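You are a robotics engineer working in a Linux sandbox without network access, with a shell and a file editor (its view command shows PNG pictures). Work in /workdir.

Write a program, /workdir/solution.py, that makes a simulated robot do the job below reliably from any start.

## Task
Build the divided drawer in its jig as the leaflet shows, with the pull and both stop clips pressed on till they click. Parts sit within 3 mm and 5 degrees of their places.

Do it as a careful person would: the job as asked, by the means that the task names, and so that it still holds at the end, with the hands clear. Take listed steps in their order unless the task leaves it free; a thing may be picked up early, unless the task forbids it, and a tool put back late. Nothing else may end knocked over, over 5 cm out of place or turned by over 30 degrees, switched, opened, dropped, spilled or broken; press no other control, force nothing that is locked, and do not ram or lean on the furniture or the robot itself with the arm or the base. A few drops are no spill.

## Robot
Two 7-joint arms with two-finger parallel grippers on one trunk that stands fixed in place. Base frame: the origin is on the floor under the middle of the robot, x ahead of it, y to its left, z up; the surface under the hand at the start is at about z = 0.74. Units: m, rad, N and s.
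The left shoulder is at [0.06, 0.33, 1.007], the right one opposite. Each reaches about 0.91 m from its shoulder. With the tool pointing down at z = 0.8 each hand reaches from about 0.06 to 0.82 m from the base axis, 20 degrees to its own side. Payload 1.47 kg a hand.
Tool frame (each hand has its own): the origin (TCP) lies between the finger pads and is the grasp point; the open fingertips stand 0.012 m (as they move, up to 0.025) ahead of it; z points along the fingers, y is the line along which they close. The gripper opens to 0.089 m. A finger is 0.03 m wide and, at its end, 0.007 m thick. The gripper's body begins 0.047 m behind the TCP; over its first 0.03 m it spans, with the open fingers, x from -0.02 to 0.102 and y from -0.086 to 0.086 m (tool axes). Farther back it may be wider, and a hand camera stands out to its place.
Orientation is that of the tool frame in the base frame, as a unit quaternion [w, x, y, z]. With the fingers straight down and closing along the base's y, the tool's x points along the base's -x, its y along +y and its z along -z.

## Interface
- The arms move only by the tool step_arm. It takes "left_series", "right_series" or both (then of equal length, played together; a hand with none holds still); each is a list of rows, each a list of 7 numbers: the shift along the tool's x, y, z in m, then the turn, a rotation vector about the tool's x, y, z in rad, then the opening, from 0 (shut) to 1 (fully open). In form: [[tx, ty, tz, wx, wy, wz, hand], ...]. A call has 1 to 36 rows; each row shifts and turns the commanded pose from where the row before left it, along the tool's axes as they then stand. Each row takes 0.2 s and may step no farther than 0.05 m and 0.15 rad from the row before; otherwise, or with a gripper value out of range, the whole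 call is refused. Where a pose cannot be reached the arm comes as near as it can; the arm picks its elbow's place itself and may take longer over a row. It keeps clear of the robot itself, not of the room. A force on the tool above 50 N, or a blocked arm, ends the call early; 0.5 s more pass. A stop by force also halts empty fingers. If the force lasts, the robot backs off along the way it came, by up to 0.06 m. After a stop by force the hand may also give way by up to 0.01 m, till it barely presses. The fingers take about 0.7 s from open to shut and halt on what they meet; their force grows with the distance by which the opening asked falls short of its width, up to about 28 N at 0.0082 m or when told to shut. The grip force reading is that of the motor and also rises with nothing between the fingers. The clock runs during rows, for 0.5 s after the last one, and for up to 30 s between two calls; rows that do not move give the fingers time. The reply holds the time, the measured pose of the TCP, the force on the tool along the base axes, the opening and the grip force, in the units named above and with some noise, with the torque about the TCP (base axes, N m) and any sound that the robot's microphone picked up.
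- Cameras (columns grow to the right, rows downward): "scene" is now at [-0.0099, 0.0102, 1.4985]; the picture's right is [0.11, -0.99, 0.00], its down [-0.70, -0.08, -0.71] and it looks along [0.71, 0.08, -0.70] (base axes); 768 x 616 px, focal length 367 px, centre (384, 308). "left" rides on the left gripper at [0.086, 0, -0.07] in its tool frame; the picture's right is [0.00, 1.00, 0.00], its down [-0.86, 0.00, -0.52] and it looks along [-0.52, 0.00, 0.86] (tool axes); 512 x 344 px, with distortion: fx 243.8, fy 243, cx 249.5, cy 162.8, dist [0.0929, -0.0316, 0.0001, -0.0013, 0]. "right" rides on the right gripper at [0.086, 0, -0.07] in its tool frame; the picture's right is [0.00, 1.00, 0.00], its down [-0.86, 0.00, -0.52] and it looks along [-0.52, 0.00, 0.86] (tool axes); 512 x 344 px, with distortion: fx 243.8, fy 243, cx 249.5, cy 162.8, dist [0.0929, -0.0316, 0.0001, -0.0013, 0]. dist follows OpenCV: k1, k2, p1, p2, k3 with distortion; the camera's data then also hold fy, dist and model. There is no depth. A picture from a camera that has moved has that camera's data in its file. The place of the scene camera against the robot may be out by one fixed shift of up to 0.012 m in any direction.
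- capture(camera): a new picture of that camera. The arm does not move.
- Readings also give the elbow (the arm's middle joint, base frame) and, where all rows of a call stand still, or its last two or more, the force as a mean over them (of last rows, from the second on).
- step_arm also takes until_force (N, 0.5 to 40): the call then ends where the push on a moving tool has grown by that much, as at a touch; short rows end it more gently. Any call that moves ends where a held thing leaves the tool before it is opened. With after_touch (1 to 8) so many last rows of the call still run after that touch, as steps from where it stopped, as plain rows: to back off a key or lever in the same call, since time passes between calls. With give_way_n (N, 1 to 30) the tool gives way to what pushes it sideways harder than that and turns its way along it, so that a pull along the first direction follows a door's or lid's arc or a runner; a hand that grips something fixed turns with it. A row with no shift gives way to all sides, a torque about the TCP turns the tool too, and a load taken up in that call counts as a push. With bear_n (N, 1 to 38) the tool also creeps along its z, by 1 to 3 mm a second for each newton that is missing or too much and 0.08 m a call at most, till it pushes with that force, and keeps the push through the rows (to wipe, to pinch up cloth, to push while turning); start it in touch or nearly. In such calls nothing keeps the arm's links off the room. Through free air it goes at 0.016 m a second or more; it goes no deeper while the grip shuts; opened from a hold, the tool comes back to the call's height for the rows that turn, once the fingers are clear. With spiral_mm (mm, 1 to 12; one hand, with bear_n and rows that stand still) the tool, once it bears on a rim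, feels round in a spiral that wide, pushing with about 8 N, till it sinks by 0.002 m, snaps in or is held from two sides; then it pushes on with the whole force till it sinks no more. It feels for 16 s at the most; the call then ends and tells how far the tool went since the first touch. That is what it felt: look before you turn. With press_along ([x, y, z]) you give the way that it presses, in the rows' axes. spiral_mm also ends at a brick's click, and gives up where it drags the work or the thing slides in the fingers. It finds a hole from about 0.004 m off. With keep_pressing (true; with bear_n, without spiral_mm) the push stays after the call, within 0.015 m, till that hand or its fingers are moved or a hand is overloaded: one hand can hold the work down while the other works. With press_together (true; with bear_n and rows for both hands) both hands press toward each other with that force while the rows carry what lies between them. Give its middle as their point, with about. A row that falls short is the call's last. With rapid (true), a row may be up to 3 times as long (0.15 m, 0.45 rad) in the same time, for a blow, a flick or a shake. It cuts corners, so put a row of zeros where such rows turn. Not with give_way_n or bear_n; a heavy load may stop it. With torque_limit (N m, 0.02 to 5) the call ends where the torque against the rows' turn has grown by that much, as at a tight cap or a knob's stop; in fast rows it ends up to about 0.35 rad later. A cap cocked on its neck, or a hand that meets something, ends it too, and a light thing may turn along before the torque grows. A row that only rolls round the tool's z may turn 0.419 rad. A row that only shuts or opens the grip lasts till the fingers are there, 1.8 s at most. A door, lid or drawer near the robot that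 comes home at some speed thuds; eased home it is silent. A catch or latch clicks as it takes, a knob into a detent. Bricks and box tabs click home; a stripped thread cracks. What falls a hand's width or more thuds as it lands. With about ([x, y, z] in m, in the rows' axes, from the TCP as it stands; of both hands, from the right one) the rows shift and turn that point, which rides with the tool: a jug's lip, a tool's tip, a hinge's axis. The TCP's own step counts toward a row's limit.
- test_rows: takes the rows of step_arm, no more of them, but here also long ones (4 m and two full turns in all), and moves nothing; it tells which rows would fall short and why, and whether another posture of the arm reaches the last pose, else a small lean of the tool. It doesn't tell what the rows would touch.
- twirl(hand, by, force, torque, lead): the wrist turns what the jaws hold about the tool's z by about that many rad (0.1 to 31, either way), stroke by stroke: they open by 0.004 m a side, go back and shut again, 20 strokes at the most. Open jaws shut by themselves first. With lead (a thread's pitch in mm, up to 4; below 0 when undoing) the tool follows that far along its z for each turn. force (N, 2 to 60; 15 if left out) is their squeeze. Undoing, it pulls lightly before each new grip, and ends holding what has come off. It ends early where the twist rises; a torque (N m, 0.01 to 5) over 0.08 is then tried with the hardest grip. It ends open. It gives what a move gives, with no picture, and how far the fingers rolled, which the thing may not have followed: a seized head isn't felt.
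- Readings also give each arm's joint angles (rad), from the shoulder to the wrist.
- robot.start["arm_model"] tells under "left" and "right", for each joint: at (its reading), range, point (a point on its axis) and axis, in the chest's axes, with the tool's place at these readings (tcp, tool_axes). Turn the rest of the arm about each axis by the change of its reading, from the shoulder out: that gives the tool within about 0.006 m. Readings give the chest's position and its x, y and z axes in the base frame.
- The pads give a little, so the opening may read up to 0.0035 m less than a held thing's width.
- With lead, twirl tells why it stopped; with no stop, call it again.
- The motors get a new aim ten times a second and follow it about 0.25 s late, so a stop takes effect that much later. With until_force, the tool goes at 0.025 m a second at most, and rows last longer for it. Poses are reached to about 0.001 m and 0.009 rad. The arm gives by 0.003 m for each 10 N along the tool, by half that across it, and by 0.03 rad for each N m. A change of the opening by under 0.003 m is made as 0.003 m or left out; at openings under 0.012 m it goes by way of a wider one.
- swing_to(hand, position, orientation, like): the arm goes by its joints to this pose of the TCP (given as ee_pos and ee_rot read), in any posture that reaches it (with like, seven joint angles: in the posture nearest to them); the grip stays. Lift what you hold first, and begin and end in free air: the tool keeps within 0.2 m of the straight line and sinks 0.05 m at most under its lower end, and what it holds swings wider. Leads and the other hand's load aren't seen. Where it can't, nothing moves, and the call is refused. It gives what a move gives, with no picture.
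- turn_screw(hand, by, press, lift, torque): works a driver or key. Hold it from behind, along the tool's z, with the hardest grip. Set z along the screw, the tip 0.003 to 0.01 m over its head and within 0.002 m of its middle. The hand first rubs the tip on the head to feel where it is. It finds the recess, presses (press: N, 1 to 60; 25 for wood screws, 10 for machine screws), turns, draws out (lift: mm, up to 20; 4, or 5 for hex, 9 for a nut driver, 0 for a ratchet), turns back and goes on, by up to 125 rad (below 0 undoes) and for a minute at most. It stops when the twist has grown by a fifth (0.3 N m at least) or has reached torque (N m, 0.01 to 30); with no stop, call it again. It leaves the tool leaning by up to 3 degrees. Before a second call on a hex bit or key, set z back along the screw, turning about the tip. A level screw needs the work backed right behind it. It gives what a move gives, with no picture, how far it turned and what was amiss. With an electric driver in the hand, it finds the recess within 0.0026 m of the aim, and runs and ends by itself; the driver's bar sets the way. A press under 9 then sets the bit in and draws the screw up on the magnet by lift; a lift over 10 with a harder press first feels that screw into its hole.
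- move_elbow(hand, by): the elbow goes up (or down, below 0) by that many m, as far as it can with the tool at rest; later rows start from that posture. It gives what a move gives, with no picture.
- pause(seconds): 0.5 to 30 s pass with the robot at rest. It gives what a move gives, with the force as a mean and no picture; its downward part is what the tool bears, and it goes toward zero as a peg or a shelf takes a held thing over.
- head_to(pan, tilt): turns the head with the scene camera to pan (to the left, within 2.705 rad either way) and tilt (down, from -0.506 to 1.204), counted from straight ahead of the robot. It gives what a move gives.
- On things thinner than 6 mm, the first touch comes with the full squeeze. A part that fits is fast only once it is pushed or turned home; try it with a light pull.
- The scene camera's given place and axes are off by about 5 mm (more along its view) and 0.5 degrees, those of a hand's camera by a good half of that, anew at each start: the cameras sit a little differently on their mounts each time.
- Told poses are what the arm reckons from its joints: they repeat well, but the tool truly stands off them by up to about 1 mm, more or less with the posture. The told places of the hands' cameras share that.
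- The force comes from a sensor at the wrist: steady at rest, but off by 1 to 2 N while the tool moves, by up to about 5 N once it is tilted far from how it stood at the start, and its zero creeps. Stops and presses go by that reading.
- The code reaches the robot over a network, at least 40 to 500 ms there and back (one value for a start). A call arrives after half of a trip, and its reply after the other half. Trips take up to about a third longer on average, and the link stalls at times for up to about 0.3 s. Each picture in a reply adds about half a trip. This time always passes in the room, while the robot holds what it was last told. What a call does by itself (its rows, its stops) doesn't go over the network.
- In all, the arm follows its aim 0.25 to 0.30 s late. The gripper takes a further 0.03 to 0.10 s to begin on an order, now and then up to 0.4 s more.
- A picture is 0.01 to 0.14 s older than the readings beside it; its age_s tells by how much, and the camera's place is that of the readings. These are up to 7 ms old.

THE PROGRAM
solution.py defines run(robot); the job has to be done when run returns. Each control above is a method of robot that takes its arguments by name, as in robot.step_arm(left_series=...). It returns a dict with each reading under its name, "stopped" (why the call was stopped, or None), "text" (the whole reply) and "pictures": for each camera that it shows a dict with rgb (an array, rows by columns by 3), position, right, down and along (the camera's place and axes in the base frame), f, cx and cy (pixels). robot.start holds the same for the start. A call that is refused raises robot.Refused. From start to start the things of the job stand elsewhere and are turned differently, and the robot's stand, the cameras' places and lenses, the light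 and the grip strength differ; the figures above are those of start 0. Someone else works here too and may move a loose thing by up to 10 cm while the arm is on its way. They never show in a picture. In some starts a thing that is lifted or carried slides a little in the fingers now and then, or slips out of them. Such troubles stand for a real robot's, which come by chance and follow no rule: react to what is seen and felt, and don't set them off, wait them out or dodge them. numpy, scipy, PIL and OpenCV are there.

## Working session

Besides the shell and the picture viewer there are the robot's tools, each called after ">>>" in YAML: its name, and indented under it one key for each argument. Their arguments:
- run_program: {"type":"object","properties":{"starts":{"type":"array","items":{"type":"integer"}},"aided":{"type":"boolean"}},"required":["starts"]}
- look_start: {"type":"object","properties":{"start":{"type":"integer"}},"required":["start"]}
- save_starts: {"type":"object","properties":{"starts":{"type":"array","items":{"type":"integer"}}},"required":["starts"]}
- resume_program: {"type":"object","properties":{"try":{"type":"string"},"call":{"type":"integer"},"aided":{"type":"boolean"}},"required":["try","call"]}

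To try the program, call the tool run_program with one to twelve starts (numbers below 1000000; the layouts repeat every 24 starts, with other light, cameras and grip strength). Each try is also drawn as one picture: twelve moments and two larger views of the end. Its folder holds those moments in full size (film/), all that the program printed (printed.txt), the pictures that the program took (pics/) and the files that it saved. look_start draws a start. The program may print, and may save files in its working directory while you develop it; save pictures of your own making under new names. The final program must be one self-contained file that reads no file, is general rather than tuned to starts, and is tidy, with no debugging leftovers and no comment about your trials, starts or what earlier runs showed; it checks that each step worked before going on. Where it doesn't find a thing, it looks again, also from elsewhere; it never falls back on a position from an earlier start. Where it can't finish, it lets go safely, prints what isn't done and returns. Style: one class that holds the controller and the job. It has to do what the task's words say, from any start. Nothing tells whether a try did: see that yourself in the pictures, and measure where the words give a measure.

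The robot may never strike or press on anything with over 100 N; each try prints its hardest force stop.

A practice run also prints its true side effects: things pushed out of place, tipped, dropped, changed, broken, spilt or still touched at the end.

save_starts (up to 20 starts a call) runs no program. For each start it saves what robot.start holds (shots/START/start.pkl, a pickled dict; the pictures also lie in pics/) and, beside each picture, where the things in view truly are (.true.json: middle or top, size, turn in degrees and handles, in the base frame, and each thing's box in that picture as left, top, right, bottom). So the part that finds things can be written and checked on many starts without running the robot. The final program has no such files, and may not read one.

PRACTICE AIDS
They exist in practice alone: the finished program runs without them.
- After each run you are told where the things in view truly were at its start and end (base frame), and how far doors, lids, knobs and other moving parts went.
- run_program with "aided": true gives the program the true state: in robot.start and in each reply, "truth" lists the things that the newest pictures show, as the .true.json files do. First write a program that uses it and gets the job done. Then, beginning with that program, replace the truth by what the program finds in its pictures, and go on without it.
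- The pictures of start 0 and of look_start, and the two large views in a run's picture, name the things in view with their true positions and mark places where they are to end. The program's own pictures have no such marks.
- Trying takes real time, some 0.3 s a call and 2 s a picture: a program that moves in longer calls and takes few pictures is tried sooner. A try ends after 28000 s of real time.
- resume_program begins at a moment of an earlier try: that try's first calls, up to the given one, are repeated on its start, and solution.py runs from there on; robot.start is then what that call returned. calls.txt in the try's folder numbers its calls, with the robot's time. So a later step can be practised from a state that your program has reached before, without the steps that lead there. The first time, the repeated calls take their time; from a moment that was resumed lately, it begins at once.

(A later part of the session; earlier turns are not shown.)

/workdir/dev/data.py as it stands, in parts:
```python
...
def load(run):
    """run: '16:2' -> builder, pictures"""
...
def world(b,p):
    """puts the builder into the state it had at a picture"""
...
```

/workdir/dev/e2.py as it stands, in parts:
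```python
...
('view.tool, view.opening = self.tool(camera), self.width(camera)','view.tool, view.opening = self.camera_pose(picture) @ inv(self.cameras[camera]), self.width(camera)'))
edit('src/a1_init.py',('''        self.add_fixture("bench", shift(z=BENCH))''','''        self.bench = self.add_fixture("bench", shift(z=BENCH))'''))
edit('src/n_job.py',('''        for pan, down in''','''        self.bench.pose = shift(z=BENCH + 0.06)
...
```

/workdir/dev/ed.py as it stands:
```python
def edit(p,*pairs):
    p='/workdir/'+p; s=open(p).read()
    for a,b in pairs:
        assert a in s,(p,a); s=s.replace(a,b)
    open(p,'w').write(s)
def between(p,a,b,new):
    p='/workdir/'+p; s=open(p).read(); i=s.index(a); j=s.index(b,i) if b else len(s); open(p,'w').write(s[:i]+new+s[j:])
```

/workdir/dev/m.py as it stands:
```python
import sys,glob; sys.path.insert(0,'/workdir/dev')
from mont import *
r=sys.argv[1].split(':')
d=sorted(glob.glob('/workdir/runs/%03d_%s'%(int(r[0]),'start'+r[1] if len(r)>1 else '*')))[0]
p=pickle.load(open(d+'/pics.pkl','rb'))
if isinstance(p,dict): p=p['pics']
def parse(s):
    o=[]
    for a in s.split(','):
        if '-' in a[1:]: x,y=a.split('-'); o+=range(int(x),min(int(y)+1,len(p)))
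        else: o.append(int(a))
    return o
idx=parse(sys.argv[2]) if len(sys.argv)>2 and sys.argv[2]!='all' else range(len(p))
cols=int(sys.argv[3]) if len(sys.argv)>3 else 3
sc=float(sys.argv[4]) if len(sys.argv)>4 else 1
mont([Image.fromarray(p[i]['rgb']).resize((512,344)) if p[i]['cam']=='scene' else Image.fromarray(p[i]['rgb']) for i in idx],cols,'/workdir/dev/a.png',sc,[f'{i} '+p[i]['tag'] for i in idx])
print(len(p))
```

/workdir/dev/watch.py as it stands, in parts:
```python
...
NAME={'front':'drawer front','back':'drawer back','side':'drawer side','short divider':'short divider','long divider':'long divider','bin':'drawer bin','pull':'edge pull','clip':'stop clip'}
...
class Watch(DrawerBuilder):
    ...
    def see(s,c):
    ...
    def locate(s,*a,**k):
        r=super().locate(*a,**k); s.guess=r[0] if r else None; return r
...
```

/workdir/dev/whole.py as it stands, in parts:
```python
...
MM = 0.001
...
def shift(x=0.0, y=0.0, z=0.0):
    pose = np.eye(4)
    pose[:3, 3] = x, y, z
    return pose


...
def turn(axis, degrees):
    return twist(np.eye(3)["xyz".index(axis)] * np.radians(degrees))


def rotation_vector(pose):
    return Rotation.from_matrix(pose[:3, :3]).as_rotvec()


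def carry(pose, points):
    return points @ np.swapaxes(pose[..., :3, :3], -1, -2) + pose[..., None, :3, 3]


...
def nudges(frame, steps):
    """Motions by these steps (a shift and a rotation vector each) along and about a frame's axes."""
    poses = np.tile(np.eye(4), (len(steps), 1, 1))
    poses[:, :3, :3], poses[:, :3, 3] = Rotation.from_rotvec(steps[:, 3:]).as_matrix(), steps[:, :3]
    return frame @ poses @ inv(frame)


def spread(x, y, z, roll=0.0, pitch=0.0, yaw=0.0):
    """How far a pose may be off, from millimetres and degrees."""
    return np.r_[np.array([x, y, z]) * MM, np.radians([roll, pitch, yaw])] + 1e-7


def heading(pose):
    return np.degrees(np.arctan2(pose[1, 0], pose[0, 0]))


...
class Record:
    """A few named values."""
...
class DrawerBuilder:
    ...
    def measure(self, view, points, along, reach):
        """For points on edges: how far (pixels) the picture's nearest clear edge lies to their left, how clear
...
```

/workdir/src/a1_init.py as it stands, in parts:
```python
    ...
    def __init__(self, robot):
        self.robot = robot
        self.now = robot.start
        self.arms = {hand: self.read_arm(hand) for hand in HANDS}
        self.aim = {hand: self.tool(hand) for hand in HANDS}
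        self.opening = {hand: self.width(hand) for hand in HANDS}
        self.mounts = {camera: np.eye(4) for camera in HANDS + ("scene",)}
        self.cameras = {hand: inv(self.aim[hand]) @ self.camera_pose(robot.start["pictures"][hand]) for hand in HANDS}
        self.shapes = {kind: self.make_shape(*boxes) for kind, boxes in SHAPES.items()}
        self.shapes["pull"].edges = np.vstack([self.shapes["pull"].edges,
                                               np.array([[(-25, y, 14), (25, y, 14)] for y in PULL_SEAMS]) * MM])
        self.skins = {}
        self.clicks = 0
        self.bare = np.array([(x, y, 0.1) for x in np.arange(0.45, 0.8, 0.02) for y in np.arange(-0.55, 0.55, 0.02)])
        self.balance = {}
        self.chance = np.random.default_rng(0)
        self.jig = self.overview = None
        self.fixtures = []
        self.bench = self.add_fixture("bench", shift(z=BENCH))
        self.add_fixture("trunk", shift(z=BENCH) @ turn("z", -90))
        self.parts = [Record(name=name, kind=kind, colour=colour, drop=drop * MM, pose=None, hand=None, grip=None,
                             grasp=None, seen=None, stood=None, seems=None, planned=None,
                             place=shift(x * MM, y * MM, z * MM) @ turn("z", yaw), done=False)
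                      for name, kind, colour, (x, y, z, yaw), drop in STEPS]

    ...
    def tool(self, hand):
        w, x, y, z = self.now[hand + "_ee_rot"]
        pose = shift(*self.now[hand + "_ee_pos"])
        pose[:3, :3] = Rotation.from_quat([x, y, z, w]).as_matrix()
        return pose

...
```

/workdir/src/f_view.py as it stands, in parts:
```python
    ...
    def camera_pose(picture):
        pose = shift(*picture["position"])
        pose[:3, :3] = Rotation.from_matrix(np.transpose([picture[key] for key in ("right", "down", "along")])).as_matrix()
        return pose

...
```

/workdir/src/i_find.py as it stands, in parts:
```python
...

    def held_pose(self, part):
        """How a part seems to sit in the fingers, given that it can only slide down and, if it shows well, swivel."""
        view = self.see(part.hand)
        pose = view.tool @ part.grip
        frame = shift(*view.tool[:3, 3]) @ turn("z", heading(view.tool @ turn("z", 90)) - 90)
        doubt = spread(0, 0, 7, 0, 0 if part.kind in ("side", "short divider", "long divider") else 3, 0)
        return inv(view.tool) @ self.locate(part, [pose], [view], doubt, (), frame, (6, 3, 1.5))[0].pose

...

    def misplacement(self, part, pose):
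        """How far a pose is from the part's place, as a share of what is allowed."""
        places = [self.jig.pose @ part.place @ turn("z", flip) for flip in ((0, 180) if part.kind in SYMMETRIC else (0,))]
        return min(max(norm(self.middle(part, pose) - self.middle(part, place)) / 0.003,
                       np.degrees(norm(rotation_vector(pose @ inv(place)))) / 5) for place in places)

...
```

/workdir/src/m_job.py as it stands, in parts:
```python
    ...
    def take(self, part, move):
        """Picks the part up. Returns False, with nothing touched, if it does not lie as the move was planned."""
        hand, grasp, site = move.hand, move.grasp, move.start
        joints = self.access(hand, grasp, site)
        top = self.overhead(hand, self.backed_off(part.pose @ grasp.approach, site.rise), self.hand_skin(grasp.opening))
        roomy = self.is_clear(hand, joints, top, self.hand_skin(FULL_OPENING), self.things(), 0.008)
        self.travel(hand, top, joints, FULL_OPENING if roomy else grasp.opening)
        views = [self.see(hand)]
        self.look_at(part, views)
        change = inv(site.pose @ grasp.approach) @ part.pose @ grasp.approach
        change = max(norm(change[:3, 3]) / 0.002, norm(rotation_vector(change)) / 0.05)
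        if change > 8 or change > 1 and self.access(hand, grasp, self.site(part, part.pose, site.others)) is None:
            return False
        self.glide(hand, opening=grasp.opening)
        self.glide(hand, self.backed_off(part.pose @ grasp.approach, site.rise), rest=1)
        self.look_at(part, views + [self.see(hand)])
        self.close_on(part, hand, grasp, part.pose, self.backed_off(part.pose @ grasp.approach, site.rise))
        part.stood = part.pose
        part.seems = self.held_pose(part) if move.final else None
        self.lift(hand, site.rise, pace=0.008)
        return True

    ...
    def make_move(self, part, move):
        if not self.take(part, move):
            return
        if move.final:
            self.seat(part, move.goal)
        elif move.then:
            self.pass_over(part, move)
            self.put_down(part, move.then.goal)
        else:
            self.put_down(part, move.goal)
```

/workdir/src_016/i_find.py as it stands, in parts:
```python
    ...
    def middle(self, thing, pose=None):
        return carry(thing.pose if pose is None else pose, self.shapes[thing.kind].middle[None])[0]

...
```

```bash
cd /workdir; cat > dev/lg.sh <<'E'
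# compact view of logs
for d in "$@"; do echo "== $d"; grep -E '^(SURVEY|  S |CALIB|LEAFLET|IDENT|LOOK|HELD|SEATED|MOVE|SETBACK|FAIL|FORGET|BUILT|.*Error|.*REFUSED)' $d/log.txt | sed -E 's/array//g; s/np.float64//g; s/ +/ /g; s/\[ /[/g; s/\. /  /g; s/ +/ /g' | cut -c1-200; done
E
bash dev/lg.sh runs/018_start20
```

```text
== runs/018_start20
LEAFLET (([804.1, 103 , 740 ]), (-91.2))
CALIB left 0.97 [-1.2 1.8 -5.4] [0 0.2 -0.1]
CALIB right 0.99 [2.5 -0.5 0.3] [-0 0.2 0.2]
LEAFLET (([803.1, 96.1, 740 ]), (-91.6))
IDENT green bin from [740 -457 762.] pics [15, 16, 17] score 2.46 at [737 -456 762.] yaw -107.2 tilt 0.0 | truth-est [-0.3 0.8 0 ] yaw 73.0 tilt 0 cpu 7
IDENT yellow bin from [793 -182 762.] pics [18, 19, 20] score 2.65 at [791 -182 762.] yaw -52.8 tilt 0.0 | truth-est [-0.6 -0.5 -0 ] yaw -53.0 tilt 0 cpu 7
IDENT blue bin from [819 -344 762.] pics [21, 22, 23] score 2.70 at [815 -342 762.] yaw 109.5 tilt 0.0 | truth-est [0 -0.4 0 ] yaw 109.0 tilt 0 cpu 7
IDENT pull from [399 -369 747.] pics [24, 25, 26] score 1.58 at [394 -366 747.] yaw -36.3 tilt 0.0 | truth-est [-0.1 -0.2 -0 ] yaw -36.0 tilt 0 cpu 6
IDENT left clip from [658 -404 754.] pics [27, 28, 29] score 2.05 at [659 -410 750.] yaw 49.6 tilt 119.0 | truth-est [-0.7 -0.2 -0.3] yaw 50.0 tilt 119 cpu 5
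IDENT right clip from [374 -458 754.] pics [30, 31, 32] score 1.97 at [377 -463 750.] yaw -13.5 tilt 119.0 | truth-est [-0.5 -0.2 -0.3] yaw -13.0 tilt 119 cpu 4
SURVEY jig [560.7 29.8 740 ] -0.0 t255
 S back at [551 394 778.] yaw 180.0 tilt 0.0 | truth-est [-1.1 0.7 -0 ] yaw 0.0 tilt 0
 S front at [551 444 778.] yaw -0.0 tilt 0.0 | truth-est [-0.9 0.6 -0 ] yaw 0.0 tilt 0
 S left side at [561 -238 775.] yaw -180.0 tilt 0.0 | truth-est [-1.2 -0.1 -0.5] yaw 0.0 tilt 0
 S right side at [561 -285 775.] yaw -180.0 tilt 0.0 | truth-est [-0.9 -0.2 -0.5] yaw 0.0 tilt 0
 S right short divider at [556 -192 765.] yaw 180.0 tilt 0.0 | truth-est [-1 -0.2 0 ] yaw 0.0 tilt 0
 S left short divider at [556 252 765.] yaw 180.0 tilt 0.0 | truth-est [-0.8 0.5 -0 ] yaw 0.0 tilt 0
 S far long divider at [551 345 765.] yaw 179.9 tilt 0.0 | truth-est [-1 0.4 -0 ] yaw 0.0 tilt 0
 S near long divider at [551 298 765.] yaw -0.0 tilt 0.0 | truth-est [-0.9 0.5 -0 ] yaw 0.0 tilt 0
 S green bin at [737 -456 762.] yaw -107.2 tilt 0.0 | truth-est [-0.3 0.8 0 ] yaw 73.0 tilt 0
 S yellow bin at [791 -182 762.] yaw -52.8 tilt 0.0 | truth-est [-0.6 -0.5 -0 ] yaw -53.0 tilt 0
 S blue bin at [815 -342 762.] yaw 109.5 tilt 0.0 | truth-est [0 -0.4 0 ] yaw 109.0 tilt 0
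 S pull at [394 -366 747.] yaw -36.3 tilt 0.0 | truth-est [-0.1 -0.2 -0 ] yaw -36.0 tilt 0
 S left clip at [659 -410 750.] yaw 49.6 tilt 119.0 | truth-est [-0.7 -0.2 -0.3] yaw 50.0 tilt 119
 S right clip at [377 -463 750.] yaw -13.5 tilt 119.0 | truth-est [-0.5 -0.2 -0.3] yaw -13.0 tilt 119
MOVE back L0
LOOK back 1 score 1.12 moved [0.4 0.4 -0 ] at [551 395 778.] yaw 179.9 tilt 0.0 | truth-est [-1.4 0.2 -0 ] yaw 0.0 tilt 0
LOOK back 2 score 1.07 moved [-0 -0 0.] at [551 395 778.] yaw 179.9 tilt 0.0 | truth-est [-1.4 0.3 -0 ] yaw 0.0 tilt 0
HELD back slide [-0 -0 3.1] [-0 2.6 0 ] at [658 29 811.] yaw 90.2 tilt 2.5 | truth-est [0.4 2 3.2] yaw -90.0 tilt 0
HELD back slide [0 0 0.] [0 -0 0.] at [657 30 799.] yaw 89.2 tilt 0.5 | truth-est [0.1 2.5 2.8] yaw -91.0 tilt 2
HELD back slide [0 0 0.] [0 -0 0.] at [656 30 799.] yaw 90.2 tilt 0.3 | truth-est [0.1 2.6 2.5] yaw -90.0 tilt 3
HELD back slide [0 0 0.] [0 -0 0.] at [658 32 798.] yaw 89.3 tilt 0.4 | truth-est [0.4 2.5 3.1] yaw -91.0 tilt 2
SEATED back score 1.19 mis 0.42 at [658 30 781.] yaw 90.0 tilt 0.0 | truth-est [-0.7 0.2 0 ] yaw -90.0 tilt 0 t424
MOVE front L0
LOOK front 1 score 2.18 moved [0.5 0.2 0 ] at [551 445 778.] yaw -0.1 tilt 0.0 | truth-est [-1.4 0.3 -0 ] yaw 0.0 tilt 0
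LOOK front 2 score 2.10 moved [-0.1 -0.1 0 ] at [551 445 778.] yaw -0.1 tilt 0.0 | truth-est [-1.3 0.4 -0 ] yaw 0.0 tilt 0
HELD front slide [-0 0 0.] [0 -0 0.] at [464 30 815.] yaw -89.8 tilt 0.1 | truth-est [0.5 1.3 0.2] yaw -90.0 tilt 0
SEATED front score 2.19 mis 0.24 at [464 30 781.] yaw -90.0 tilt 0.0 | truth-est [-0.7 0.1 -0 ] yaw -90.0 tilt 0 t494
MOVE left side R10
LOOK left side 1 score 1.30 moved [-1.2 0.6 0 ] at [560 -237 775.] yaw 180.0 tilt 0.0 | truth-est [0 -0.7 -0.5] yaw 0.0 tilt 0
LOOK left side 2 score 1.30 moved [-0.1 0 0 ] at [560 -237 775.] yaw 179.9 tilt 0.0 | truth-est [0.1 -0.7 -0.5] yaw 0.0 tilt 0
HELD left side slide [0 -0 0.] [-0 0 -0.] at [561 164 866.] yaw 179.9 tilt 0.3 | truth-est [-0.8 0.4 -0.1] yaw 0.0 tilt 0
SEATED left side score 1.33 mis 0.57 at [561 164 784.] yaw 180.0 tilt 0.0 | truth-est [0.3 1.2 -0.2] yaw 0.0 tilt 0 t548
MOVE right side R0
LOOK right side 1 score 1.16 moved [-0.9 0.7 0 ] at [560 -284 775.] yaw 180.0 tilt 0.0 | truth-est [-0 -0.9 -0.5] yaw 0.0 tilt 0
LOOK right side 2 score 1.23 moved [-0.1 -0.1 0 ] at [560 -284 775.] yaw 179.9 tilt 0.0 | truth-est [0.1 -0.7 -0.5] yaw 0.0 tilt 0
HELD right side slide [0 -0 0.] [0 0 0.] at [560 -104 866.] yaw -0.2 tilt 0.3 | truth-est [-0.5 0.1 -0.7] yaw 180.0 tilt 0
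SEATED right side score 0.89 mis 0.54 at [561 -104 784.] yaw -0.0 tilt 0.0 | truth-est [0.4 0.2 -0.2] yaw 180.0 tilt 0 t602
MOVE right short divider R0
LOOK right short divider 1 score 1.68 moved [-0.7 0.5 -0 ] at [555 -191 765.] yaw 179.8 tilt 0.0 | truth-est [-0.3 -0.7 0 ] yaw 0.0 tilt 0
LOOK right short divider 2 score 1.70 moved [0.4 -0.2 -0 ] at [556 -191 765.] yaw 179.9 tilt 0.0 | truth-est [-0.7 -0.5 0 ] yaw 0.0 tilt 0
HELD right short divider slide [0 -0 0.] [0 0 0.] at [560 -14 856.] yaw 179.8 tilt 0.0 | truth-est [0 -0.5 0.1] yaw 0.0 tilt 0
SEATED right short divider score 1.90 mis 0.28 at [561 -14 775.] yaw -0.0 tilt 0.0 | truth-est [-0.7 0.7 0.3] yaw 0.0 tilt 0 t656
MOVE left short divider L0
LOOK left short divider 1 score 1.38 moved [-0.2 0 0 ] at [556 252 765.] yaw 179.8 tilt 0.0 | truth-est [-0.6 0.4 -0 ] yaw 0.0 tilt 0
LOOK left short divider 2 score 1.48 moved [0.5 0 -0 ] at [556 252 765.] yaw 179.8 tilt 0.0 | truth-est [-1.1 0.4 -0 ] yaw 0.0 tilt 0
HELD left short divider slide [-0 -0 5.3] [0 -0 0.] at [561 73 851.] yaw -179.9 tilt 0.2 | truth-est [-0.5 0.2 5.5] yaw 0.0 tilt 0
SEATED left short divider score 1.58 mis 0.17 at [561 73 775.] yaw -0.0 tilt 0.0 | truth-est [-0.7 -0.3 0.3] yaw 0.0 tilt 0 t708
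MOVE far long divider L0
LOOK far long divider 1 score 1.68 moved [1 0.2 0 ] at [552 345 765.] yaw 179.8 tilt 0.0 | truth-est [-2 0.2 -0 ] yaw 0.0 tilt 0
LOOK far long divider 2 score 1.69 moved [0.2 -0.1 -0 ] at [552 345 765.] yaw 179.9 tilt 0.0 | truth-est [-2.2 0.4 -0 ] yaw 0.0 tilt 0
HELD far long divider slide [0 0 0.] [-0 0 0.] at [591 30 856.] yaw 90.2 tilt 0.3 | truth-est [0.7 3 0.5] yaw -90.0 tilt 0
SEATED far long divider score 1.66 mis 0.27 at [592 30 775.] yaw 90.0 tilt 0.0 | truth-est [-0.2 1.2 0.3] yaw -90.0 tilt 0 t761
MOVE near long divider L0
LOOK near long divider 1 score 1.55 moved [1.3 0.3 0 ] at [552 298 765.] yaw -0.1 tilt 0.0 | truth-est [-2.3 0.2 -0 ] yaw 0.0 tilt 0
LOOK near long divider 2 score 1.54 moved [0.3 -0.2 -0 ] at [553 298 765.] yaw -0.1 tilt 0.0 | truth-est [-2.5 0.4 -0 ] yaw 0.0 tilt 0
HELD near long divider slide [0 0 0.] [0 -0 0.] at [529 30 856.] yaw -90.0 tilt 0.1 | truth-est [0.1 3 0.3] yaw -90.0 tilt 0
SEATED near long divider score 1.57 mis 0.48 at [529 30 775.] yaw 90.0 tilt 0.0 | truth-est [-0.2 1.2 0.3] yaw -90.0 tilt 0 t814
MOVE green bin R10
LOOK green bin 1 score 2.79 moved [0.2 1.4 0 ] at [738 -454 762.] yaw -107.6 tilt 0.0 | truth-est [-0.5 -0.5 -0 ] yaw 73.0 tilt 0
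LOOK green bin 2 score 2.15 moved [0 -0.1 -0 ] at [738 -455 762.] yaw -107.4 tilt 0.0 | truth-est [-0.5 -0.5 -0 ] yaw 73.0 tilt 0
HELD green bin slide [0 0 0.] [-0 -0 -0.] at [623 118 857.] yaw -89.9 tilt 0.2 | truth-est [-0.6 0.2 -0.3] yaw 90.0 tilt 0
SEATED green bin score 2.13 mis 0.44 at [623 118 776.] yaw 90.0 tilt 0.0 | truth-est [0.1 0.5 0.3] yaw 90.0 tilt 0 t870
MOVE yellow bin R20
LOOK yellow bin 1 score 2.73 moved [-1 -0.4 -0 ] at [790 -182 762.] yaw -53.0 tilt 0.0 | truth-est [0.3 -0.1 0 ] yaw -53.0 tilt 0
LOOK yellow bin 2 score 2.19 moved [0 0.1 -0 ] at [790 -182 762.] yaw -52.9 tilt 0.0 | truth-est [0.3 -0.1 0 ] yaw -53.0 tilt 0
HELD yellow bin slide [0 0 0.] [0 0 0.] at [624 30 858.] yaw -90.0 tilt 0.0 | truth-est [0.5 -0.1 -0.5] yaw -90.0 tilt 0
SEATED yellow bin score 2.05 mis 0.65 at [623 30 776.] yaw 90.0 tilt 0.0 | truth-est [1.1 0.2 0.3] yaw -90.0 tilt 0 t927
MOVE blue bin R20
LOOK blue bin 1 score 2.71 moved [-0.5 -0.1 -0 ] at [814 -342 762.] yaw 109.5 tilt 0.0 | truth-est [0.6 -0.3 0 ] yaw 109.0 tilt 0
LOOK blue bin 2 score 2.08 moved [-0.1 -0.4 -0 ] at [814 -342 762.] yaw 109.5 tilt 0.0 | truth-est [0.6 0.1 0 ] yaw 109.0 tilt 0
HELD blue bin slide [0 0 0.] [-0 0 -0.] at [623 -58 857.] yaw 90.0 tilt 0.1 | truth-est [-0.2 0.4 0.2] yaw 90.0 tilt 0
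SEATED blue bin score 2.35 mis 0.57 at [623 -58 776.] yaw 90.0 tilt 0.0 | truth-est [1.1 -0.1 0.3] yaw 90.0 tilt 0 t985
MOVE pull R0
LOOK pull 1 score 1.74 moved [0.1 0.3 -0 ] at [394 -366 747.] yaw -35.8 tilt 0.0 | truth-est [-0.2 -0.5 0 ] yaw -36.0 tilt 0
LOOK pull 2 score 1.11 moved [-0 0.1 -0 ] at [394 -365 747.] yaw -36.1 tilt 0.0 | truth-est [-0.2 -0.6 0 ] yaw -36.0 tilt 0
HELD pull slide [0 0 0.] [0 0 -0.] at [454 30 841.] yaw -89.8 tilt 0.2 | truth-est [-0.1 0.1 0.6] yaw -89.0 tilt 1
SEATED pull score 0.96 mis 0.57 at [454 30 808.] yaw -90.0 tilt 0.0 | truth-est [-0.9 0.1 -0 ] yaw -90.0 tilt 0 t1056
MOVE left clip R0>0w24@-192,-270
LOOK left clip 1 score 1.86 moved [0.9 0.9 -0 ] at [660 -409 750.] yaw 49.9 tilt 118.8 | truth-est [-1.5 -1.1 -0.3] yaw 50.0 tilt 119
LOOK left clip 2 score 2.10 moved [-0.2 -0.2 -0 ] at [659 -409 750.] yaw 50.0 tilt 118.8 | truth-est [-1.4 -0.9 -0.3] yaw 50.0 tilt 119
MOVE left clip R-34>65w24@-202,-249
LOOK left clip 1 score 1.90 moved [0.6 1.5 -0.4] at [371 -239 750.] yaw 90.3 tilt 119.1 | truth-est [-0.2 -0.4 0.1] yaw 90.0 tilt 119
LOOK left clip 2 score 1.36 moved [0 -0.3 -0 ] at [371 -239 750.] yaw 90.2 tilt 119.1 | truth-est [-0.2 -0.1 0.1] yaw 90.0 tilt 119
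MOVE left clip L0
LOOK left clip 1 score 2.03 moved [-4.4 9.5 0 ] at [366 -231 754.] yaw 30.1 tilt 0.0 | truth-est [-1.2 0.6 -0 ] yaw 30.0 tilt 0
LOOK left clip 2 score 2.07 moved [0 -0.2 -0 ] at [366 -231 754.] yaw 30.3 tilt 0.0 | truth-est [-1.2 0.8 -0 ] yaw 30.0 tilt 0
HELD left clip slide [0 0 0.] [0 -0 -0.] at [657 119 848.] yaw 90.0 tilt 0.2 | truth-est [-0.3 -0.1 0.7] yaw 90.0 tilt 0
SEATED left clip score 1.71 mis 0.24 at [658 119 815.] yaw 90.0 tilt 0.0 | truth-est [-0.7 0.2 -0 ] yaw 90.0 tilt 0 t1222
MOVE right clip R54>-40w24@-180,-288
LOOK right clip 1 score 1.97 moved [-1.2 0.1 -0.2] at [375 -463 750.] yaw -13.6 tilt 118.7 | truth-est [0.6 -0.3 -0.1] yaw -13.0 tilt 119
LOOK right clip 2 score 2.21 moved [0.2 -0 -0 ] at [376 -463 750.] yaw -13.4 tilt 118.7 | truth-est [0.4 -0.3 -0.1] yaw -13.0 tilt 119
MOVE right clip R0
LOOK right clip 1 score 2.28 moved [6.7 -9 -0 ] at [377 -249 754.] yaw -150.2 tilt 0.0 | truth-est [-1.3 -0.9 0 ] yaw -151.0 tilt 0
LOOK right clip 2 score 2.19 moved [-0.1 -0.1 -0 ] at [377 -249 754.] yaw -149.6 tilt 0.0 | truth-est [-1.3 -0.7 0 ] yaw -151.0 tilt 0
HELD right clip slide [-0 0 9.8] [-0 -10.1 0 ] at [653 -59 839.] yaw -90.4 tilt 10.1 | truth-est [4.7 0.2 9.5] yaw -90.0 tilt 0
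HELD right clip slide [0 0 -0.] [-0 0 0.] at [659 -61 832.] yaw -90.6 tilt 0.5 | truth-est [2.4 -0.1 10.6] yaw -91.0 tilt 10
FORGET right clip by seat
SETBACK the right clip does not sit right
IDENT right clip from [757 50 754.] pics [130, 131, 132] score 1.96 at [759 50 750.] yaw 7.1 tilt 119.0 | truth-est [-0.6 -0.2 -0.3] yaw 7.0 tilt 119 cpu 5
MOVE right clip L30>30w24@-190,-263
LOOK right clip 1 score 1.90 moved [0.4 -0.1 -0.1] at [759 50 750.] yaw 7.2 tilt 118.8 | truth-est [-1 -0.1 -0.1] yaw 7.0 tilt 119
LOOK right clip 2 score 1.73 moved [-0.3 -0 -0 ] at [759 50 750.] yaw 7.2 tilt 118.8 | truth-est [-0.7 -0.1 -0.1] yaw 7.0 tilt 119
MOVE right clip R59>-40w24@-179,-290
LOOK right clip 1 score 1.88 moved [-0.1 -1.3 -0.1] at [371 -241 750.] yaw 0.1 tilt 118.9 | truth-est [0.4 0.4 -0.2] yaw 0.0 tilt 119
LOOK right clip 2 score 2.01 moved [0.1 0.1 -0 ] at [371 -241 750.] yaw -0.2 tilt 118.9 | truth-est [0.4 0.3 -0.2] yaw 0.0 tilt 119
MOVE right clip R0
LOOK right clip 1 score 2.05 moved [5.4 -6.4 -0 ] at [376 -247 754.] yaw -150.5 tilt 0.0 | truth-est [-1 -0.5 0 ] yaw -151.0 tilt 0
LOOK right clip 2 score 2.12 moved [-0.1 -0.1 -0 ] at [376 -247 754.] yaw -150.5 tilt 0.0 | truth-est [-0.9 -0.3 0 ] yaw -151.0 tilt 0
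HELD right clip slide [0 0 10.8] [-0 -12.8 0 ] at [652 -59 840.] yaw -90.2 tilt 12.6 | truth-est [6.1 0.2 9.9] yaw -90.0 tilt 0
FORGET right clip by seat
SETBACK the right clip does not sit right
IDENT right clip from [761 -17 754.] pics [144, 145] score 2.26 at [765 -16 750.] yaw -104.7 tilt 119.0 | truth-est [2.4 -1.3 -0.3] yaw -104.0 tilt 119 cpu 4
MOVE right clip L20>20w24@-191,-268
LOOK right clip 1 score 2.44 moved [0.2 -1.1 -0.6] at [765 -17 750.] yaw -105.1 tilt 119.3 | truth-est [2.2 -0.2 0.3] yaw -104.0 tilt 119
LOOK right clip 2 score 1.72 moved [-0.1 -0 -0 ] at [765 -17 750.] yaw -104.9 tilt 119.3 | truth-est [2.3 -0.2 0.3] yaw -104.0 tilt 119
MOVE right clip L59>-40w24@-213,-270
LOOK right clip 1 score 1.82 moved [0.9 1.1 -0.2] at [371 -239 750.] yaw -149.8 tilt 118.9 | truth-est [0.5 -3 -0 ] yaw -150.0 tilt 119
LOOK right clip 2 score 1.81 moved [-0.1 -0.1 -0 ] at [371 -239 750.] yaw -149.6 tilt 118.9 | truth-est [0.7 -2.9 -0 ] yaw -150.0 tilt 119
909 swing_to REFUSED it found no way there; nothing moved
911 swing_to REFUSED it found no way there; nothing moved
913 swing_to REFUSED it found no way there; nothing moved
915 swing_to REFUSED it found no way there; nothing moved
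917 swing_to REFUSED it found no way there; nothing moved
MOVE right clip R0
FORGET right clip by look_at
LOOK right clip 1 score -0.08 moved [2 0.1 0 ] no pose
SETBACK the right clip is not where it was
IDENT right clip from [472 -178 754.] pics [154, 155, 156] score 1.65 at [471 -176 752.] yaw 13.7 tilt 90.0 | truth-est [-0.9 -0.3 0 ] yaw -177.0 tilt 90 cpu 5
MOVE right clip L-35>55w23@-190,-248
LOOK right clip 1 score 1.93 moved [-0.3 -0.2 -0.3] at [471 -176 752.] yaw -4.2 tilt 90.4 | truth-est [-0.6 -0.1 0.3] yaw -177.0 tilt 90
LOOK right clip 2 score 1.67 moved [0 -0.2 -0 ] at [471 -176 752.] yaw -4.1 tilt 90.4 | truth-est [-0.7 0.1 0.3] yaw -177.0 tilt 90
962 swing_to REFUSED it found no way there; nothing moved
964 swing_to REFUSED it found no way there; nothing moved
MOVE right clip R0
LOOK right clip 1 score 1.56 moved [1.5 -1.1 -0 ] at [372 -241 754.] yaw -87.2 tilt 0.0 | truth-est [-1.1 -0.8 0 ] yaw 93.0 tilt 0
LOOK right clip 2 score 2.02 moved [-0.1 -0 -0 ] at [372 -241 754.] yaw -87.3 tilt 0.0 | truth-est [-1 -0.8 0 ] yaw 93.0 tilt 0
HELD right clip slide [-0.2 0 11.4] [-0 -12.5 0 ] at [652 -59 838.] yaw -90.1 tilt 12.6 | truth-est [6 0.1 11.4] yaw 90.0 tilt 0
FORGET right clip by seat
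SETBACK the right clip does not sit right
IDENT right clip from [744 -228 754.] pics [165, 166, 167] score 1.61 at [745 -227 752.] yaw -11.7 tilt 90.0 | truth-est [-0.7 -0.4 0 ] yaw 92.0 tilt 90 cpu 5
MOVE right clip R0>0w23@-183,-283
LOOK right clip 1 score 1.73 moved [0.4 0.1 -0.3] at [745 -227 752.] yaw 109.1 tilt 89.4 | truth-est [-1.1 -0.5 0.3] yaw 92.0 tilt 90
LOOK right clip 2 score 2.09 moved [-0.1 0.1 -0 ] at [745 -226 752.] yaw 109.9 tilt 89.4 | truth-est [-1 -0.6 0.3] yaw 92.0 tilt 90
MOVE right clip L-35>55w23@-190,-248
LOOK right clip 1 score 1.48 moved [0.5 -1.1 -0.7] at [371 -241 751.] yaw -47.4 tilt 90.5 | truth-est [-1.1 0.2 0.7] yaw 120.0 tilt 90
LOOK right clip 2 score 1.50 moved [0 -0 -0.] at [371 -241 751.] yaw -47.4 tilt 90.5 | truth-est [-1.1 0.2 0.7] yaw 120.0 tilt 90
1087 swing_to REFUSED it found no way there; nothing moved
1089 swing_to REFUSED it found no way there; nothing moved
MOVE right clip R0
LOOK right clip 1 score 1.66 moved [1 0 -0.] at [372 -240 754.] yaw -88.7 tilt 0.0 | truth-est [-0.6 -0.9 0 ] yaw 91.0 tilt 0
LOOK right clip 2 score 1.92 moved [-0.1 -0.1 -0 ] at [372 -240 754.] yaw -88.7 tilt 0.0 | truth-est [-0.5 -0.8 0 ] yaw 91.0 tilt 0
HELD right clip slide [-0.1 0 10.8] [-0 -12.4 0 ] at [652 -59 839.] yaw -90.1 tilt 12.2 | truth-est [5.8 0.3 10.3] yaw 90.0 tilt 0
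FORGET right clip by seat
SETBACK the right clip does not sit right
IDENT right clip from [780 7 754.] pics [181, 182] score 1.90 at [780 6 747.] yaw -66.3 tilt 133.1 | truth-est [-0.6 -0.4 5 ] yaw -67.0 tilt 133 cpu 4
MOVE right clip R20>6w24@-190,-270
LOOK right clip 1 score 2.27 moved [-1.3 0.6 -0.3] at [778 7 747.] yaw -65.9 tilt 132.4 | truth-est [0.7 -1 5.3] yaw -67.0 tilt 133
LOOK right clip 2 score 2.05 moved [-0.5 -0.6 0 ] at [778 6 747.] yaw -66.0 tilt 132.4 | truth-est [1.2 -0.4 5.3] yaw -67.0 tilt 133
MOVE right clip L-34>65w24@-211,-258
LOOK right clip 1 score 1.87 moved [2.2 -1.7 -0.6] at [373 -242 750.] yaw 179.8 tilt 118.8 | truth-est [-0.8 -0.2 0.4] yaw -180.0 tilt 119
LOOK right clip 2 score 1.50 moved [-0 0.4 -0 ] at [373 -241 750.] yaw 179.7 tilt 118.8 | truth-est [-0.8 -0.6 0.4] yaw -180.0 tilt 119
MOVE right clip R0
LOOK right clip 1 score 2.03 moved [-7.7 5.9 -0 ] at [363 -234 754.] yaw 59.9 tilt 0.0 | truth-est [-0.9 -0.8 0 ] yaw 59.0 tilt 0
LOOK right clip 2 score 1.97 moved [0.1 -0.4 -0 ] at [363 -235 754.] yaw 60.0 tilt 0.0 | truth-est [-1 -0.4 0 ] yaw 59.0 tilt 0
HELD right clip slide [-0 0 0.] [0 0 0.] at [658 -59 849.] yaw 89.8 tilt 0.0 | truth-est [-0.7 0.4 -0.2] yaw 90.0 tilt 0
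SEATED right clip score 1.82 mis 0.28 at [658 -59 815.] yaw 90.0 tilt 0.0 | truth-est [-0.7 -0.8 0 ] yaw 90.0 tilt 0 t2391
SEATED back score 1.02 mis 0.17 at [658 30 781.] yaw 90.0 tilt 0.0 | truth-est [-0.7 0.2 0 ] yaw -90.0 tilt 0 t2433
SEATED front score 1.53 mis 0.23 at [464 30 781.] yaw -90.0 tilt 0.0 | truth-est [-0.7 0.1 -0 ] yaw -90.0 tilt 0 t2433
SEATED left side score 0.91 mis 0.31 at [561 164 784.] yaw 180.0 tilt 0.0 | truth-est [-0.7 0.2 -0.2] yaw 0.0 tilt 0 t2433
SEATED right side score 0.71 mis 0.14 at [561 -104 784.] yaw -0.0 tilt 0.0 | truth-est [-0.6 0.2 -0.2] yaw -180.0 tilt 0 t2433
SEATED right short divider score 1.40 mis 0.62 at [561 -14 775.] yaw -0.0 tilt 0.0 | truth-est [-0.7 -0.3 0.3] yaw 0.0 tilt 0 t2433
SEATED left short divider score 1.35 mis 0.78 at [561 73 775.] yaw -0.0 tilt 0.0 | truth-est [-0.7 0.7 0.3] yaw 0.0 tilt 0 t2433
SEATED far long divider score 1.54 mis 0.33 at [592 30 775.] yaw 90.0 tilt 0.0 | truth-est [-1.2 0.2 0.3] yaw -90.0 tilt 0 t2433
SEATED near long divider score 1.48 mis 0.54 at [529 30 775.] yaw 90.0 tilt 0.0 | truth-est [-0.2 0.2 0.3] yaw -90.0 tilt 0 t2433
SEATED green bin score 2.59 mis 0.54 at [623 118 776.] yaw 90.0 tilt 0.0 | truth-est [0.1 1.5 0.3] yaw 90.0 tilt 0 t2433
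SEATED yellow bin score 2.94 mis 0.75 at [623 30 776.] yaw 90.0 tilt 0.0 | truth-est [1.1 0.2 0.3] yaw -90.0 tilt 0 t2433
SEATED blue bin score 2.59 mis 0.94 at [623 -58 776.] yaw 90.0 tilt 0.0 | truth-est [1.1 0.9 0.3] yaw 90.0 tilt 0 t2433
SEATED pull score 1.66 mis 0.28 at [454 30 808.] yaw -90.0 tilt 0.0 | truth-est [-0.9 0.1 -0 ] yaw -90.0 tilt 0 t2433
SEATED left clip score 1.79 mis 0.41 at [658 119 815.] yaw 90.0 tilt 0.0 | truth-est [-0.7 1.2 -0 ] yaw 90.0 tilt 0 t2433
SEATED right clip score 1.47 mis 0.55 at [658 -59 815.] yaw 90.0 tilt 0.0 | truth-est [-0.7 -0.8 0 ] yaw 90.0 tilt 0 t2433
BUILT t2433
```

```bash
cd /workdir && grep -n "pic .*held" runs/018_start20/log.txt | tail -14 | cut -c1-100; cat dev/mont.py | head -20
```

```text
621:535 pic 106 right held_pose:pull < look_at_held:pull < insert:pull
711:614 pic 117 left held_pose:left clip < take:left clip < make_move:left clip
717:620 pic 118 left held_pose:left clip < look_at_held:left clip < insert:left clip
783:678 pic 126 right held_pose:right clip < take:right clip < make_move:right clip
789:684 pic 127 right held_pose:right clip < look_at_held:right clip < insert:right clip
814:708 pic 128 right held_pose:right clip < look_at_held:right clip < insert:right clip
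934:815 pic 141 right held_pose:right clip < take:right clip < make_move:right clip
940:821 pic 142 right held_pose:right clip < look_at_held:right clip < insert:right clip
1127:987 pic 162 right held_pose:right clip < take:right clip < make_move:right clip
1133:993 pic 163 right held_pose:right clip < look_at_held:right clip < insert:right clip
1265:1112 pic 176 right held_pose:right clip < take:right clip < make_move:right clip
1271:1118 pic 177 right held_pose:right clip < look_at_held:right clip < insert:right clip
1394:1228 pic 191 right held_pose:right clip < take:right clip < make_move:right clip
1400:1234 pic 192 right held_pose:right clip < look_at_held:right clip < insert:right clip
import sys,pickle,numpy as np
from PIL import Image,ImageDraw
def mont(ims,cols,out,scale=1,labels=None):
    w,h=ims[0].size; w=int(w*scale);h=int(h*scale)
    W=Image.new('RGB',(w*cols,h*((len(ims)+cols-1)//cols)))
    for i,im in enumerate(ims):
        im=im.resize((w,h),Image.LANCZOS)
        if labels: ImageDraw.Draw(im).text((3,3),str(labels[i]),fill=(255,0,255))
        W.paste(im,(w*(i%cols),h*(i//cols)))
    W.save(out)
```

```bash
cd /workdir && cat > dev/lg.sh <<'E'
# compact view of logs: only the unusual
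for d in "$@"; do echo "== $d"; python3 /workdir/dev/lg.py $d/log.txt; done
E
cat > dev/lg.py <<'E'
import sys,re
import numpy as np
out=[]
def nums(s): return np.array([float(x) for x in re.findall(r'-?\d+\.?\d*(?:e[-+]?\d+)?',s)])
last=0; ref=0
for l in open(sys.argv[1]):
    l=re.sub(r' +',' ',l.strip().replace('array','').replace('np.float64','')).replace('[ ','[').replace(' ]',']').replace('. ',' ').replace('.]',']')
    m=re.match(r'(\d+) ',l)
    if m: last=m.group(1)
    e=re.search(r'truth-est (\[.*?\])',l); e=nums(e.group(1)) if e else None
    sc=re.search(r'score (-?[\d.]+)',l); sc=float(sc.group(1)) if sc else None
    k=l.split(' ')[0]
    if k=='MOVE': out.append('\n#%s %s'%(last,l[5:]))
    elif k=='CALIB' and float(l.split()[2])<.8: out.append(l)
    elif k=='LEAFLET' and 'None' in l: out.append(l)
    elif k=='SURVEY': out.append('\n'+l)
    elif k=='S' and (e is None or abs(e).max()>2): out.append('\n'+l)
    elif k=='IDENT' and (e is None or abs(e).max()>2 or sc<1.2 or any('MOVE' in o or '#' in o for o in out)): out.append('\n  '+l)
    elif k=='LOOK' and (sc<.9 or e is None or abs(e).max()>2.6): out.append('| '+l)
    elif k=='HELD':
        s=nums(re.search(r'slide (\[.*?\] \[.*?\])',l).group(1))
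        if abs(s).max()>.5 or (e is not None and abs(e).max()>3.2): out.append('| HELD '+l[l.index('slide'):l.index(' at ')]+' err '+str(e)+l[l.rindex(' tilt'):])
        else: out.append('.')
    elif k=='SEATED':
        mis=float(re.search(r'mis ([\d.]+)',l).group(1))
        out.append('ok' if sc>.8 and mis<.9 and e is not None and abs(e).max()<2.1 else '| '+re.sub(r' at .*\|','',l))
    elif k in('SETBACK','FAIL','FORGET','BUILT','NOTE') or 'Error' in l: out.append('| '+l)
    elif 'REFUSED' in l: out.append('R')
    elif m and re.search(r'thud|stopped|force on the tool|blocked|left the',l): out.append('| #%s %s'%(last,l[-60:]))
print(' '.join(out))
E
bash dev/lg.sh runs/018_start13 runs/018_start9
```

```text
== runs/018_start13

  IDENT green bin from [876 -467 762] pics [15, 16, 17] score 2.79 at [870 -465 759] yaw -36.4 tilt 1.0 | truth-est [0.6 -0.7 2.7] yaw -37.0 tilt 0 cpu 7 
SURVEY jig [710 31.7 740] -0.0 t267 
S far long divider at [702 347 765] yaw 0.1 tilt 0.0 | truth-est [-2.1 -1.7 0] yaw 0.0 tilt 0 
S green bin at [870 -465 759] yaw -36.4 tilt 1.0 | truth-est [0.6 -0.7 2.7] yaw -37.0 tilt 0 
#124 left clip L-34>60w24@-223,63 
#133 left clip L59>-35w24@-226,50 
#158 back L30s12 | HELD slide [1.2 -0.4 -2] [-0.1 -2.2 0.1] err [-0.6 -3.3 -2.5] tilt 12 | HELD slide [0.7 -0.2 -1.2] [-0 -1.8 0] err [-1.1 -4.6 -3.1] tilt 12 | HELD slide [0 0 0] [-0 0 -0] err [-1.2 -4.1 -2.8] tilt 12 | HELD slide [0 0 0] [-0 0 -0] err [-0.8 -3.7 -3. ] tilt 12 | HELD slide [0 0 0] [-0 0 -0] err [-0.5 -3.8 -2.5] tilt 12 ok 
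#287 front L0 | HELD slide [0.1 0 7.9] [-0 -0.5 0] err [-0.3 -1.7 -0.6] tilt 0 | SEATED front score 2.15 mis 0.35 truth-est [-0 -2.7 0] yaw -90.0 tilt 0 t625 
#318 left side R45 . ok 
#356 right side R0 . ok 
#388 right short divider R10 | #404 ng left the tool; the commanded pose is now the measured one | SETBACK the right short divider slipped out of the fingers 
  IDENT right short divider from [716 -113 760] pics [71, 72, 73] score 1.66 at [710 -149 753] yaw -180.0 tilt 51.8 | truth-est [-0.3 -0.9 1.5] yaw 0.0 tilt 52 cpu 11 | FORGET right short divider by advance | SETBACK no hand gets at the right short divider 
  IDENT right short divider from [710 -149 760] pics [75, 76, 77] score 1.77 at [710 -150 753] yaw -180.0 tilt 51.8 | truth-est [0.1 -0.3 1.5] yaw 0.0 tilt 52 cpu 10 | FORGET right short divider by advance | SETBACK no hand gets at the right short divider 
  IDENT right short divider from [710 -150 760] pics [79, 80, 81] score 1.76 at [710 -149 753] yaw -180.0 tilt 51.8 | truth-est [-0.2 -0.8 1.5] yaw 0.0 tilt 52 cpu 9 | FORGET right short divider by advance | SETBACK no hand gets at the right short divider 
  IDENT right short divider from [710 -149 760] pics [83, 84, 85] score 1.76 at [710 -149 753] yaw -180.0 tilt 51.8 | truth-est [0 -0.6 1.5] yaw 0.0 tilt 52 cpu 10 | FORGET right short divider by advance | SETBACK no hand gets at the right short divider 
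  IDENT right short divider from [710 -149 760] pics [87, 88, 89] score 1.78 at [710 -149 753] yaw -180.0 tilt 51.8 | truth-est [0.1 -0.7 1.5] yaw 0.0 tilt 52 cpu 10 | FORGET right short divider by advance | SETBACK no hand gets at the right short divider | FAIL gave up no hand gets at the right short divider
== runs/018_start9

  IDENT green bin from [711 -71 760] pics [16, 17, 18] score -0.13 at [762 20 776] yaw 93.2 tilt 0.0 | truth-est [130.7 -345.5 -13.7] yaw 84.0 tilt 0 cpu 7 
  IDENT yellow bin from [546 -371 762] pics [24, 25, 26] score 2.34 at [550 -373 759] yaw 175.1 tilt 0.2 | truth-est [-0.1 0.3 2.7] yaw 175.0 tilt 0 cpu 7 
  IDENT right clip from [711 -71 760] pics [37, 38, 39] score -0.71 at [815 -150 809] yaw 83.3 tilt 173.0 | truth-est [-132.4 -102.9 -59.2] yaw 79.0 tilt 119 cpu 5 | FAIL gave up the right clip is nowhere to be seen
```

```bash
cd /workdir && python3 dev/m.py 18:20 126,127,128,117,118,192 3 1
```

```text
198
```

View /workdir/dev/a.png

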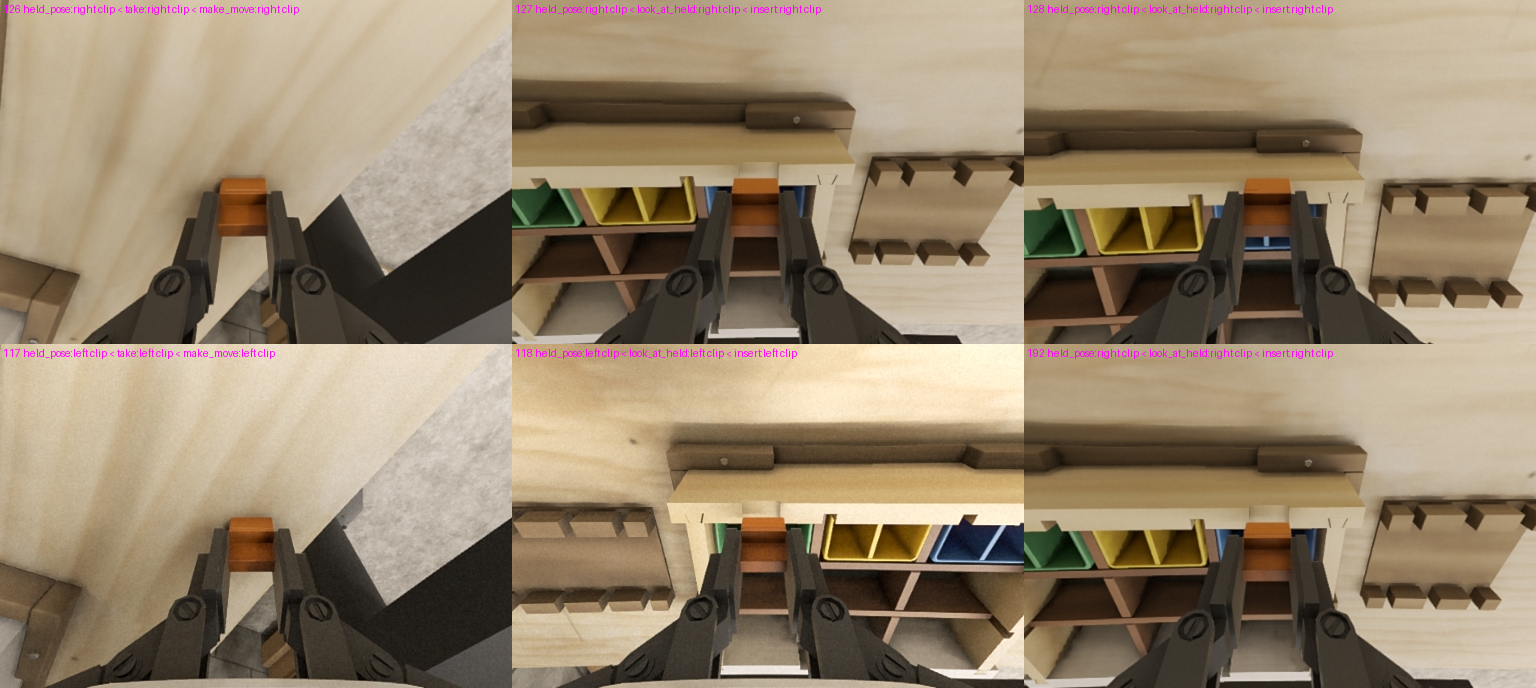

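```bash
cd /workdir/dev && cat > e3.py <<'E'
from ed import *
between('src/i_find.py','    def held_pose(','    def misplacement(','''    def note_held(self, part):
        """Notes where exactly a part's edges show when it has just been taken."""
        view = self.see(part.hand)
        pose = view.tool @ part.grip
        outline = self.locate(part, [pose], [view], spread(1, 1, 1, 0, 0, 0), ())[0].outlines[0]
        misses, clarity, gains = self.measure(view, outline.points, outline.along, 2)
        points = outline.points + gains * (misses / (gains ** 2).sum(1))[:, None]
        clear = clarity > 0.2
        part.edges = Record(points=carry(inv(pose), points[clear]), along=outline.along[clear] @ pose[:3, :3])

    def look_at_held(self, part):
        """Takes account of a slide in the fingers: the part may have slipped down and swivelled a little."""
        view = self.see(part.hand)
        pose = view.tool @ part.grip
        frame = shift(*view.tool[:3, 3]) @ turn("z", heading(view.tool @ turn("z", 90)) - 90)
        steps = np.array([(0, 0, -down * MM, 0, np.radians(swivel), 0)
                          for down in np.arange(0, 20, 0.5) for swivel in np.arange(-5, 5.1, 0.5)])
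        motions = nudges(frame, steps)
        points, along = carry(pose, part.edges.points), part.edges.along @ pose[:3, :3].T
        scores = np.array([np.mean(clarity * np.exp(-misses ** 2)) for misses, clarity, _ in (
            self.measure(view, carry(motion, points), along, 2) for motion in motions)])
        self.dbg = steps, scores
        scores -= 0.06 * steps.any(1) + 0.3 * np.abs(steps[:, 4])
        part.grip = inv(view.tool) @ motions[np.argmax(scores)] @ pose

''')
edit('src/m_job.py',('''        part.seems = self.held_pose(part) if move.final else None
''','''        if move.final:
            self.note_held(part)
'''))
edit('src/a1_init.py',('seems=None','edges=None'))
E
python3 e3.py; cat > t5.py <<'E'
from data import *
from watch import NAME
rows=[]
for run in sys.argv[1:]:
    b,P=load(run); base={}
    for i,p in enumerate(P):
        tag=p['tag']
        if tag.startswith('held_pose:') or tag.startswith('note_held:') or tag.startswith('look_at_held:'):
            name=tag.split(':')[1].split(' <')[0]; first='take' in tag
        elif tag.startswith(('held ','seat ')): name=tag[5:]; first=tag.startswith('held')
        else: continue
        world(b,p); part=next(q for q in b.parts if q.name==name)
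        if 'mounts' in p: b.mounts=p['mounts']
        b.see=lambda c:view(b,p)
        T=b.camera_pose(p)@inv(N0)
        L=[t for t in p['truth'] if t['name']==NAME[part.kind]]
        if not L: continue
        t=min(L,key=lambda t:norm(t['centre']-b.middle(part,T@part.grip))); c=carry(inv(T),np.array([t['centre']]))[0]
        if first:
            b.note_held(part); base[name]=(part.grip,c,i,t['tilt']); continue
        if name not in base: continue
        g,c0,i0,t0=base[name]; part.grip=g; b.look_at_held(part); st,sc=b.dbg
        est=b.middle(part,part.grip)-b.middle(part,g); sw=np.degrees(rotation_vector(part.grip@inv(g)))[1]
        tr=(c-c0)*1e3; est=est*1e3; k0=10; raw=sc+0.06*st.any(1)+.3*abs(st[:,4])
        bad=norm(tr-est)>2.2 or abs(sw)>.1
        rows.append(bad)
        if bad or norm(tr)>2.2 or raw.max()-raw[k0]>.04: print('BAD' if norm(tr-est)>2.2 else '   ',run,i0,i,name,'n',len(part.edges.points),'true',tr.round(0),'tilt',t0,t['tilt'],'est',est.round(1),round(sw,1),'s0 %.2f best %.2f'%(raw[k0],raw.max()),flush=True)
print(len(rows),sum(rows))
E
time (python3 t5.py 18:20 18:13 16:2 16:4 16:8 16:11 > /tmp/p1 2>&1 & python3 t5.py 16:13 16:19 16:20 16:21 15:9 15:18 15:3 > /tmp/p2 2>&1; wait); cat /tmp/p1 /tmp/p2
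```

```text
    18:13 41 43 back n 260 true [ 1. -1.  0.] tilt 1 12 est [0.3 0.2 1.2] 1.5 s0 0.72 best 0.84
    18:13 41 46 back n 260 true [ 0. -1.  0.] tilt 1 12 est [ 0. -0. -0.] -0.0 s0 0.69 best 0.75
    18:13 51 52 front n 281 true [-0. -2.  9.] tilt 1 0 est [-0.2 -0.   8.5] -0.5 s0 0.22 best 0.65
77 2
    15:3 16 17 back n 275 true [0. 0. 4.] tilt 0 0 est [ 0. -0.  4.] -0.0 s0 0.27 best 0.68
BAD 15:3 48 49 green bin n 386 true [ 9.  0. 79.] tilt 0 0 est [ 0.6  0.  19.5] 1.5 s0 0.22 best 0.45
88 1
real	1m7.361s
user	1m57.953s
sys	0m2.050s
```

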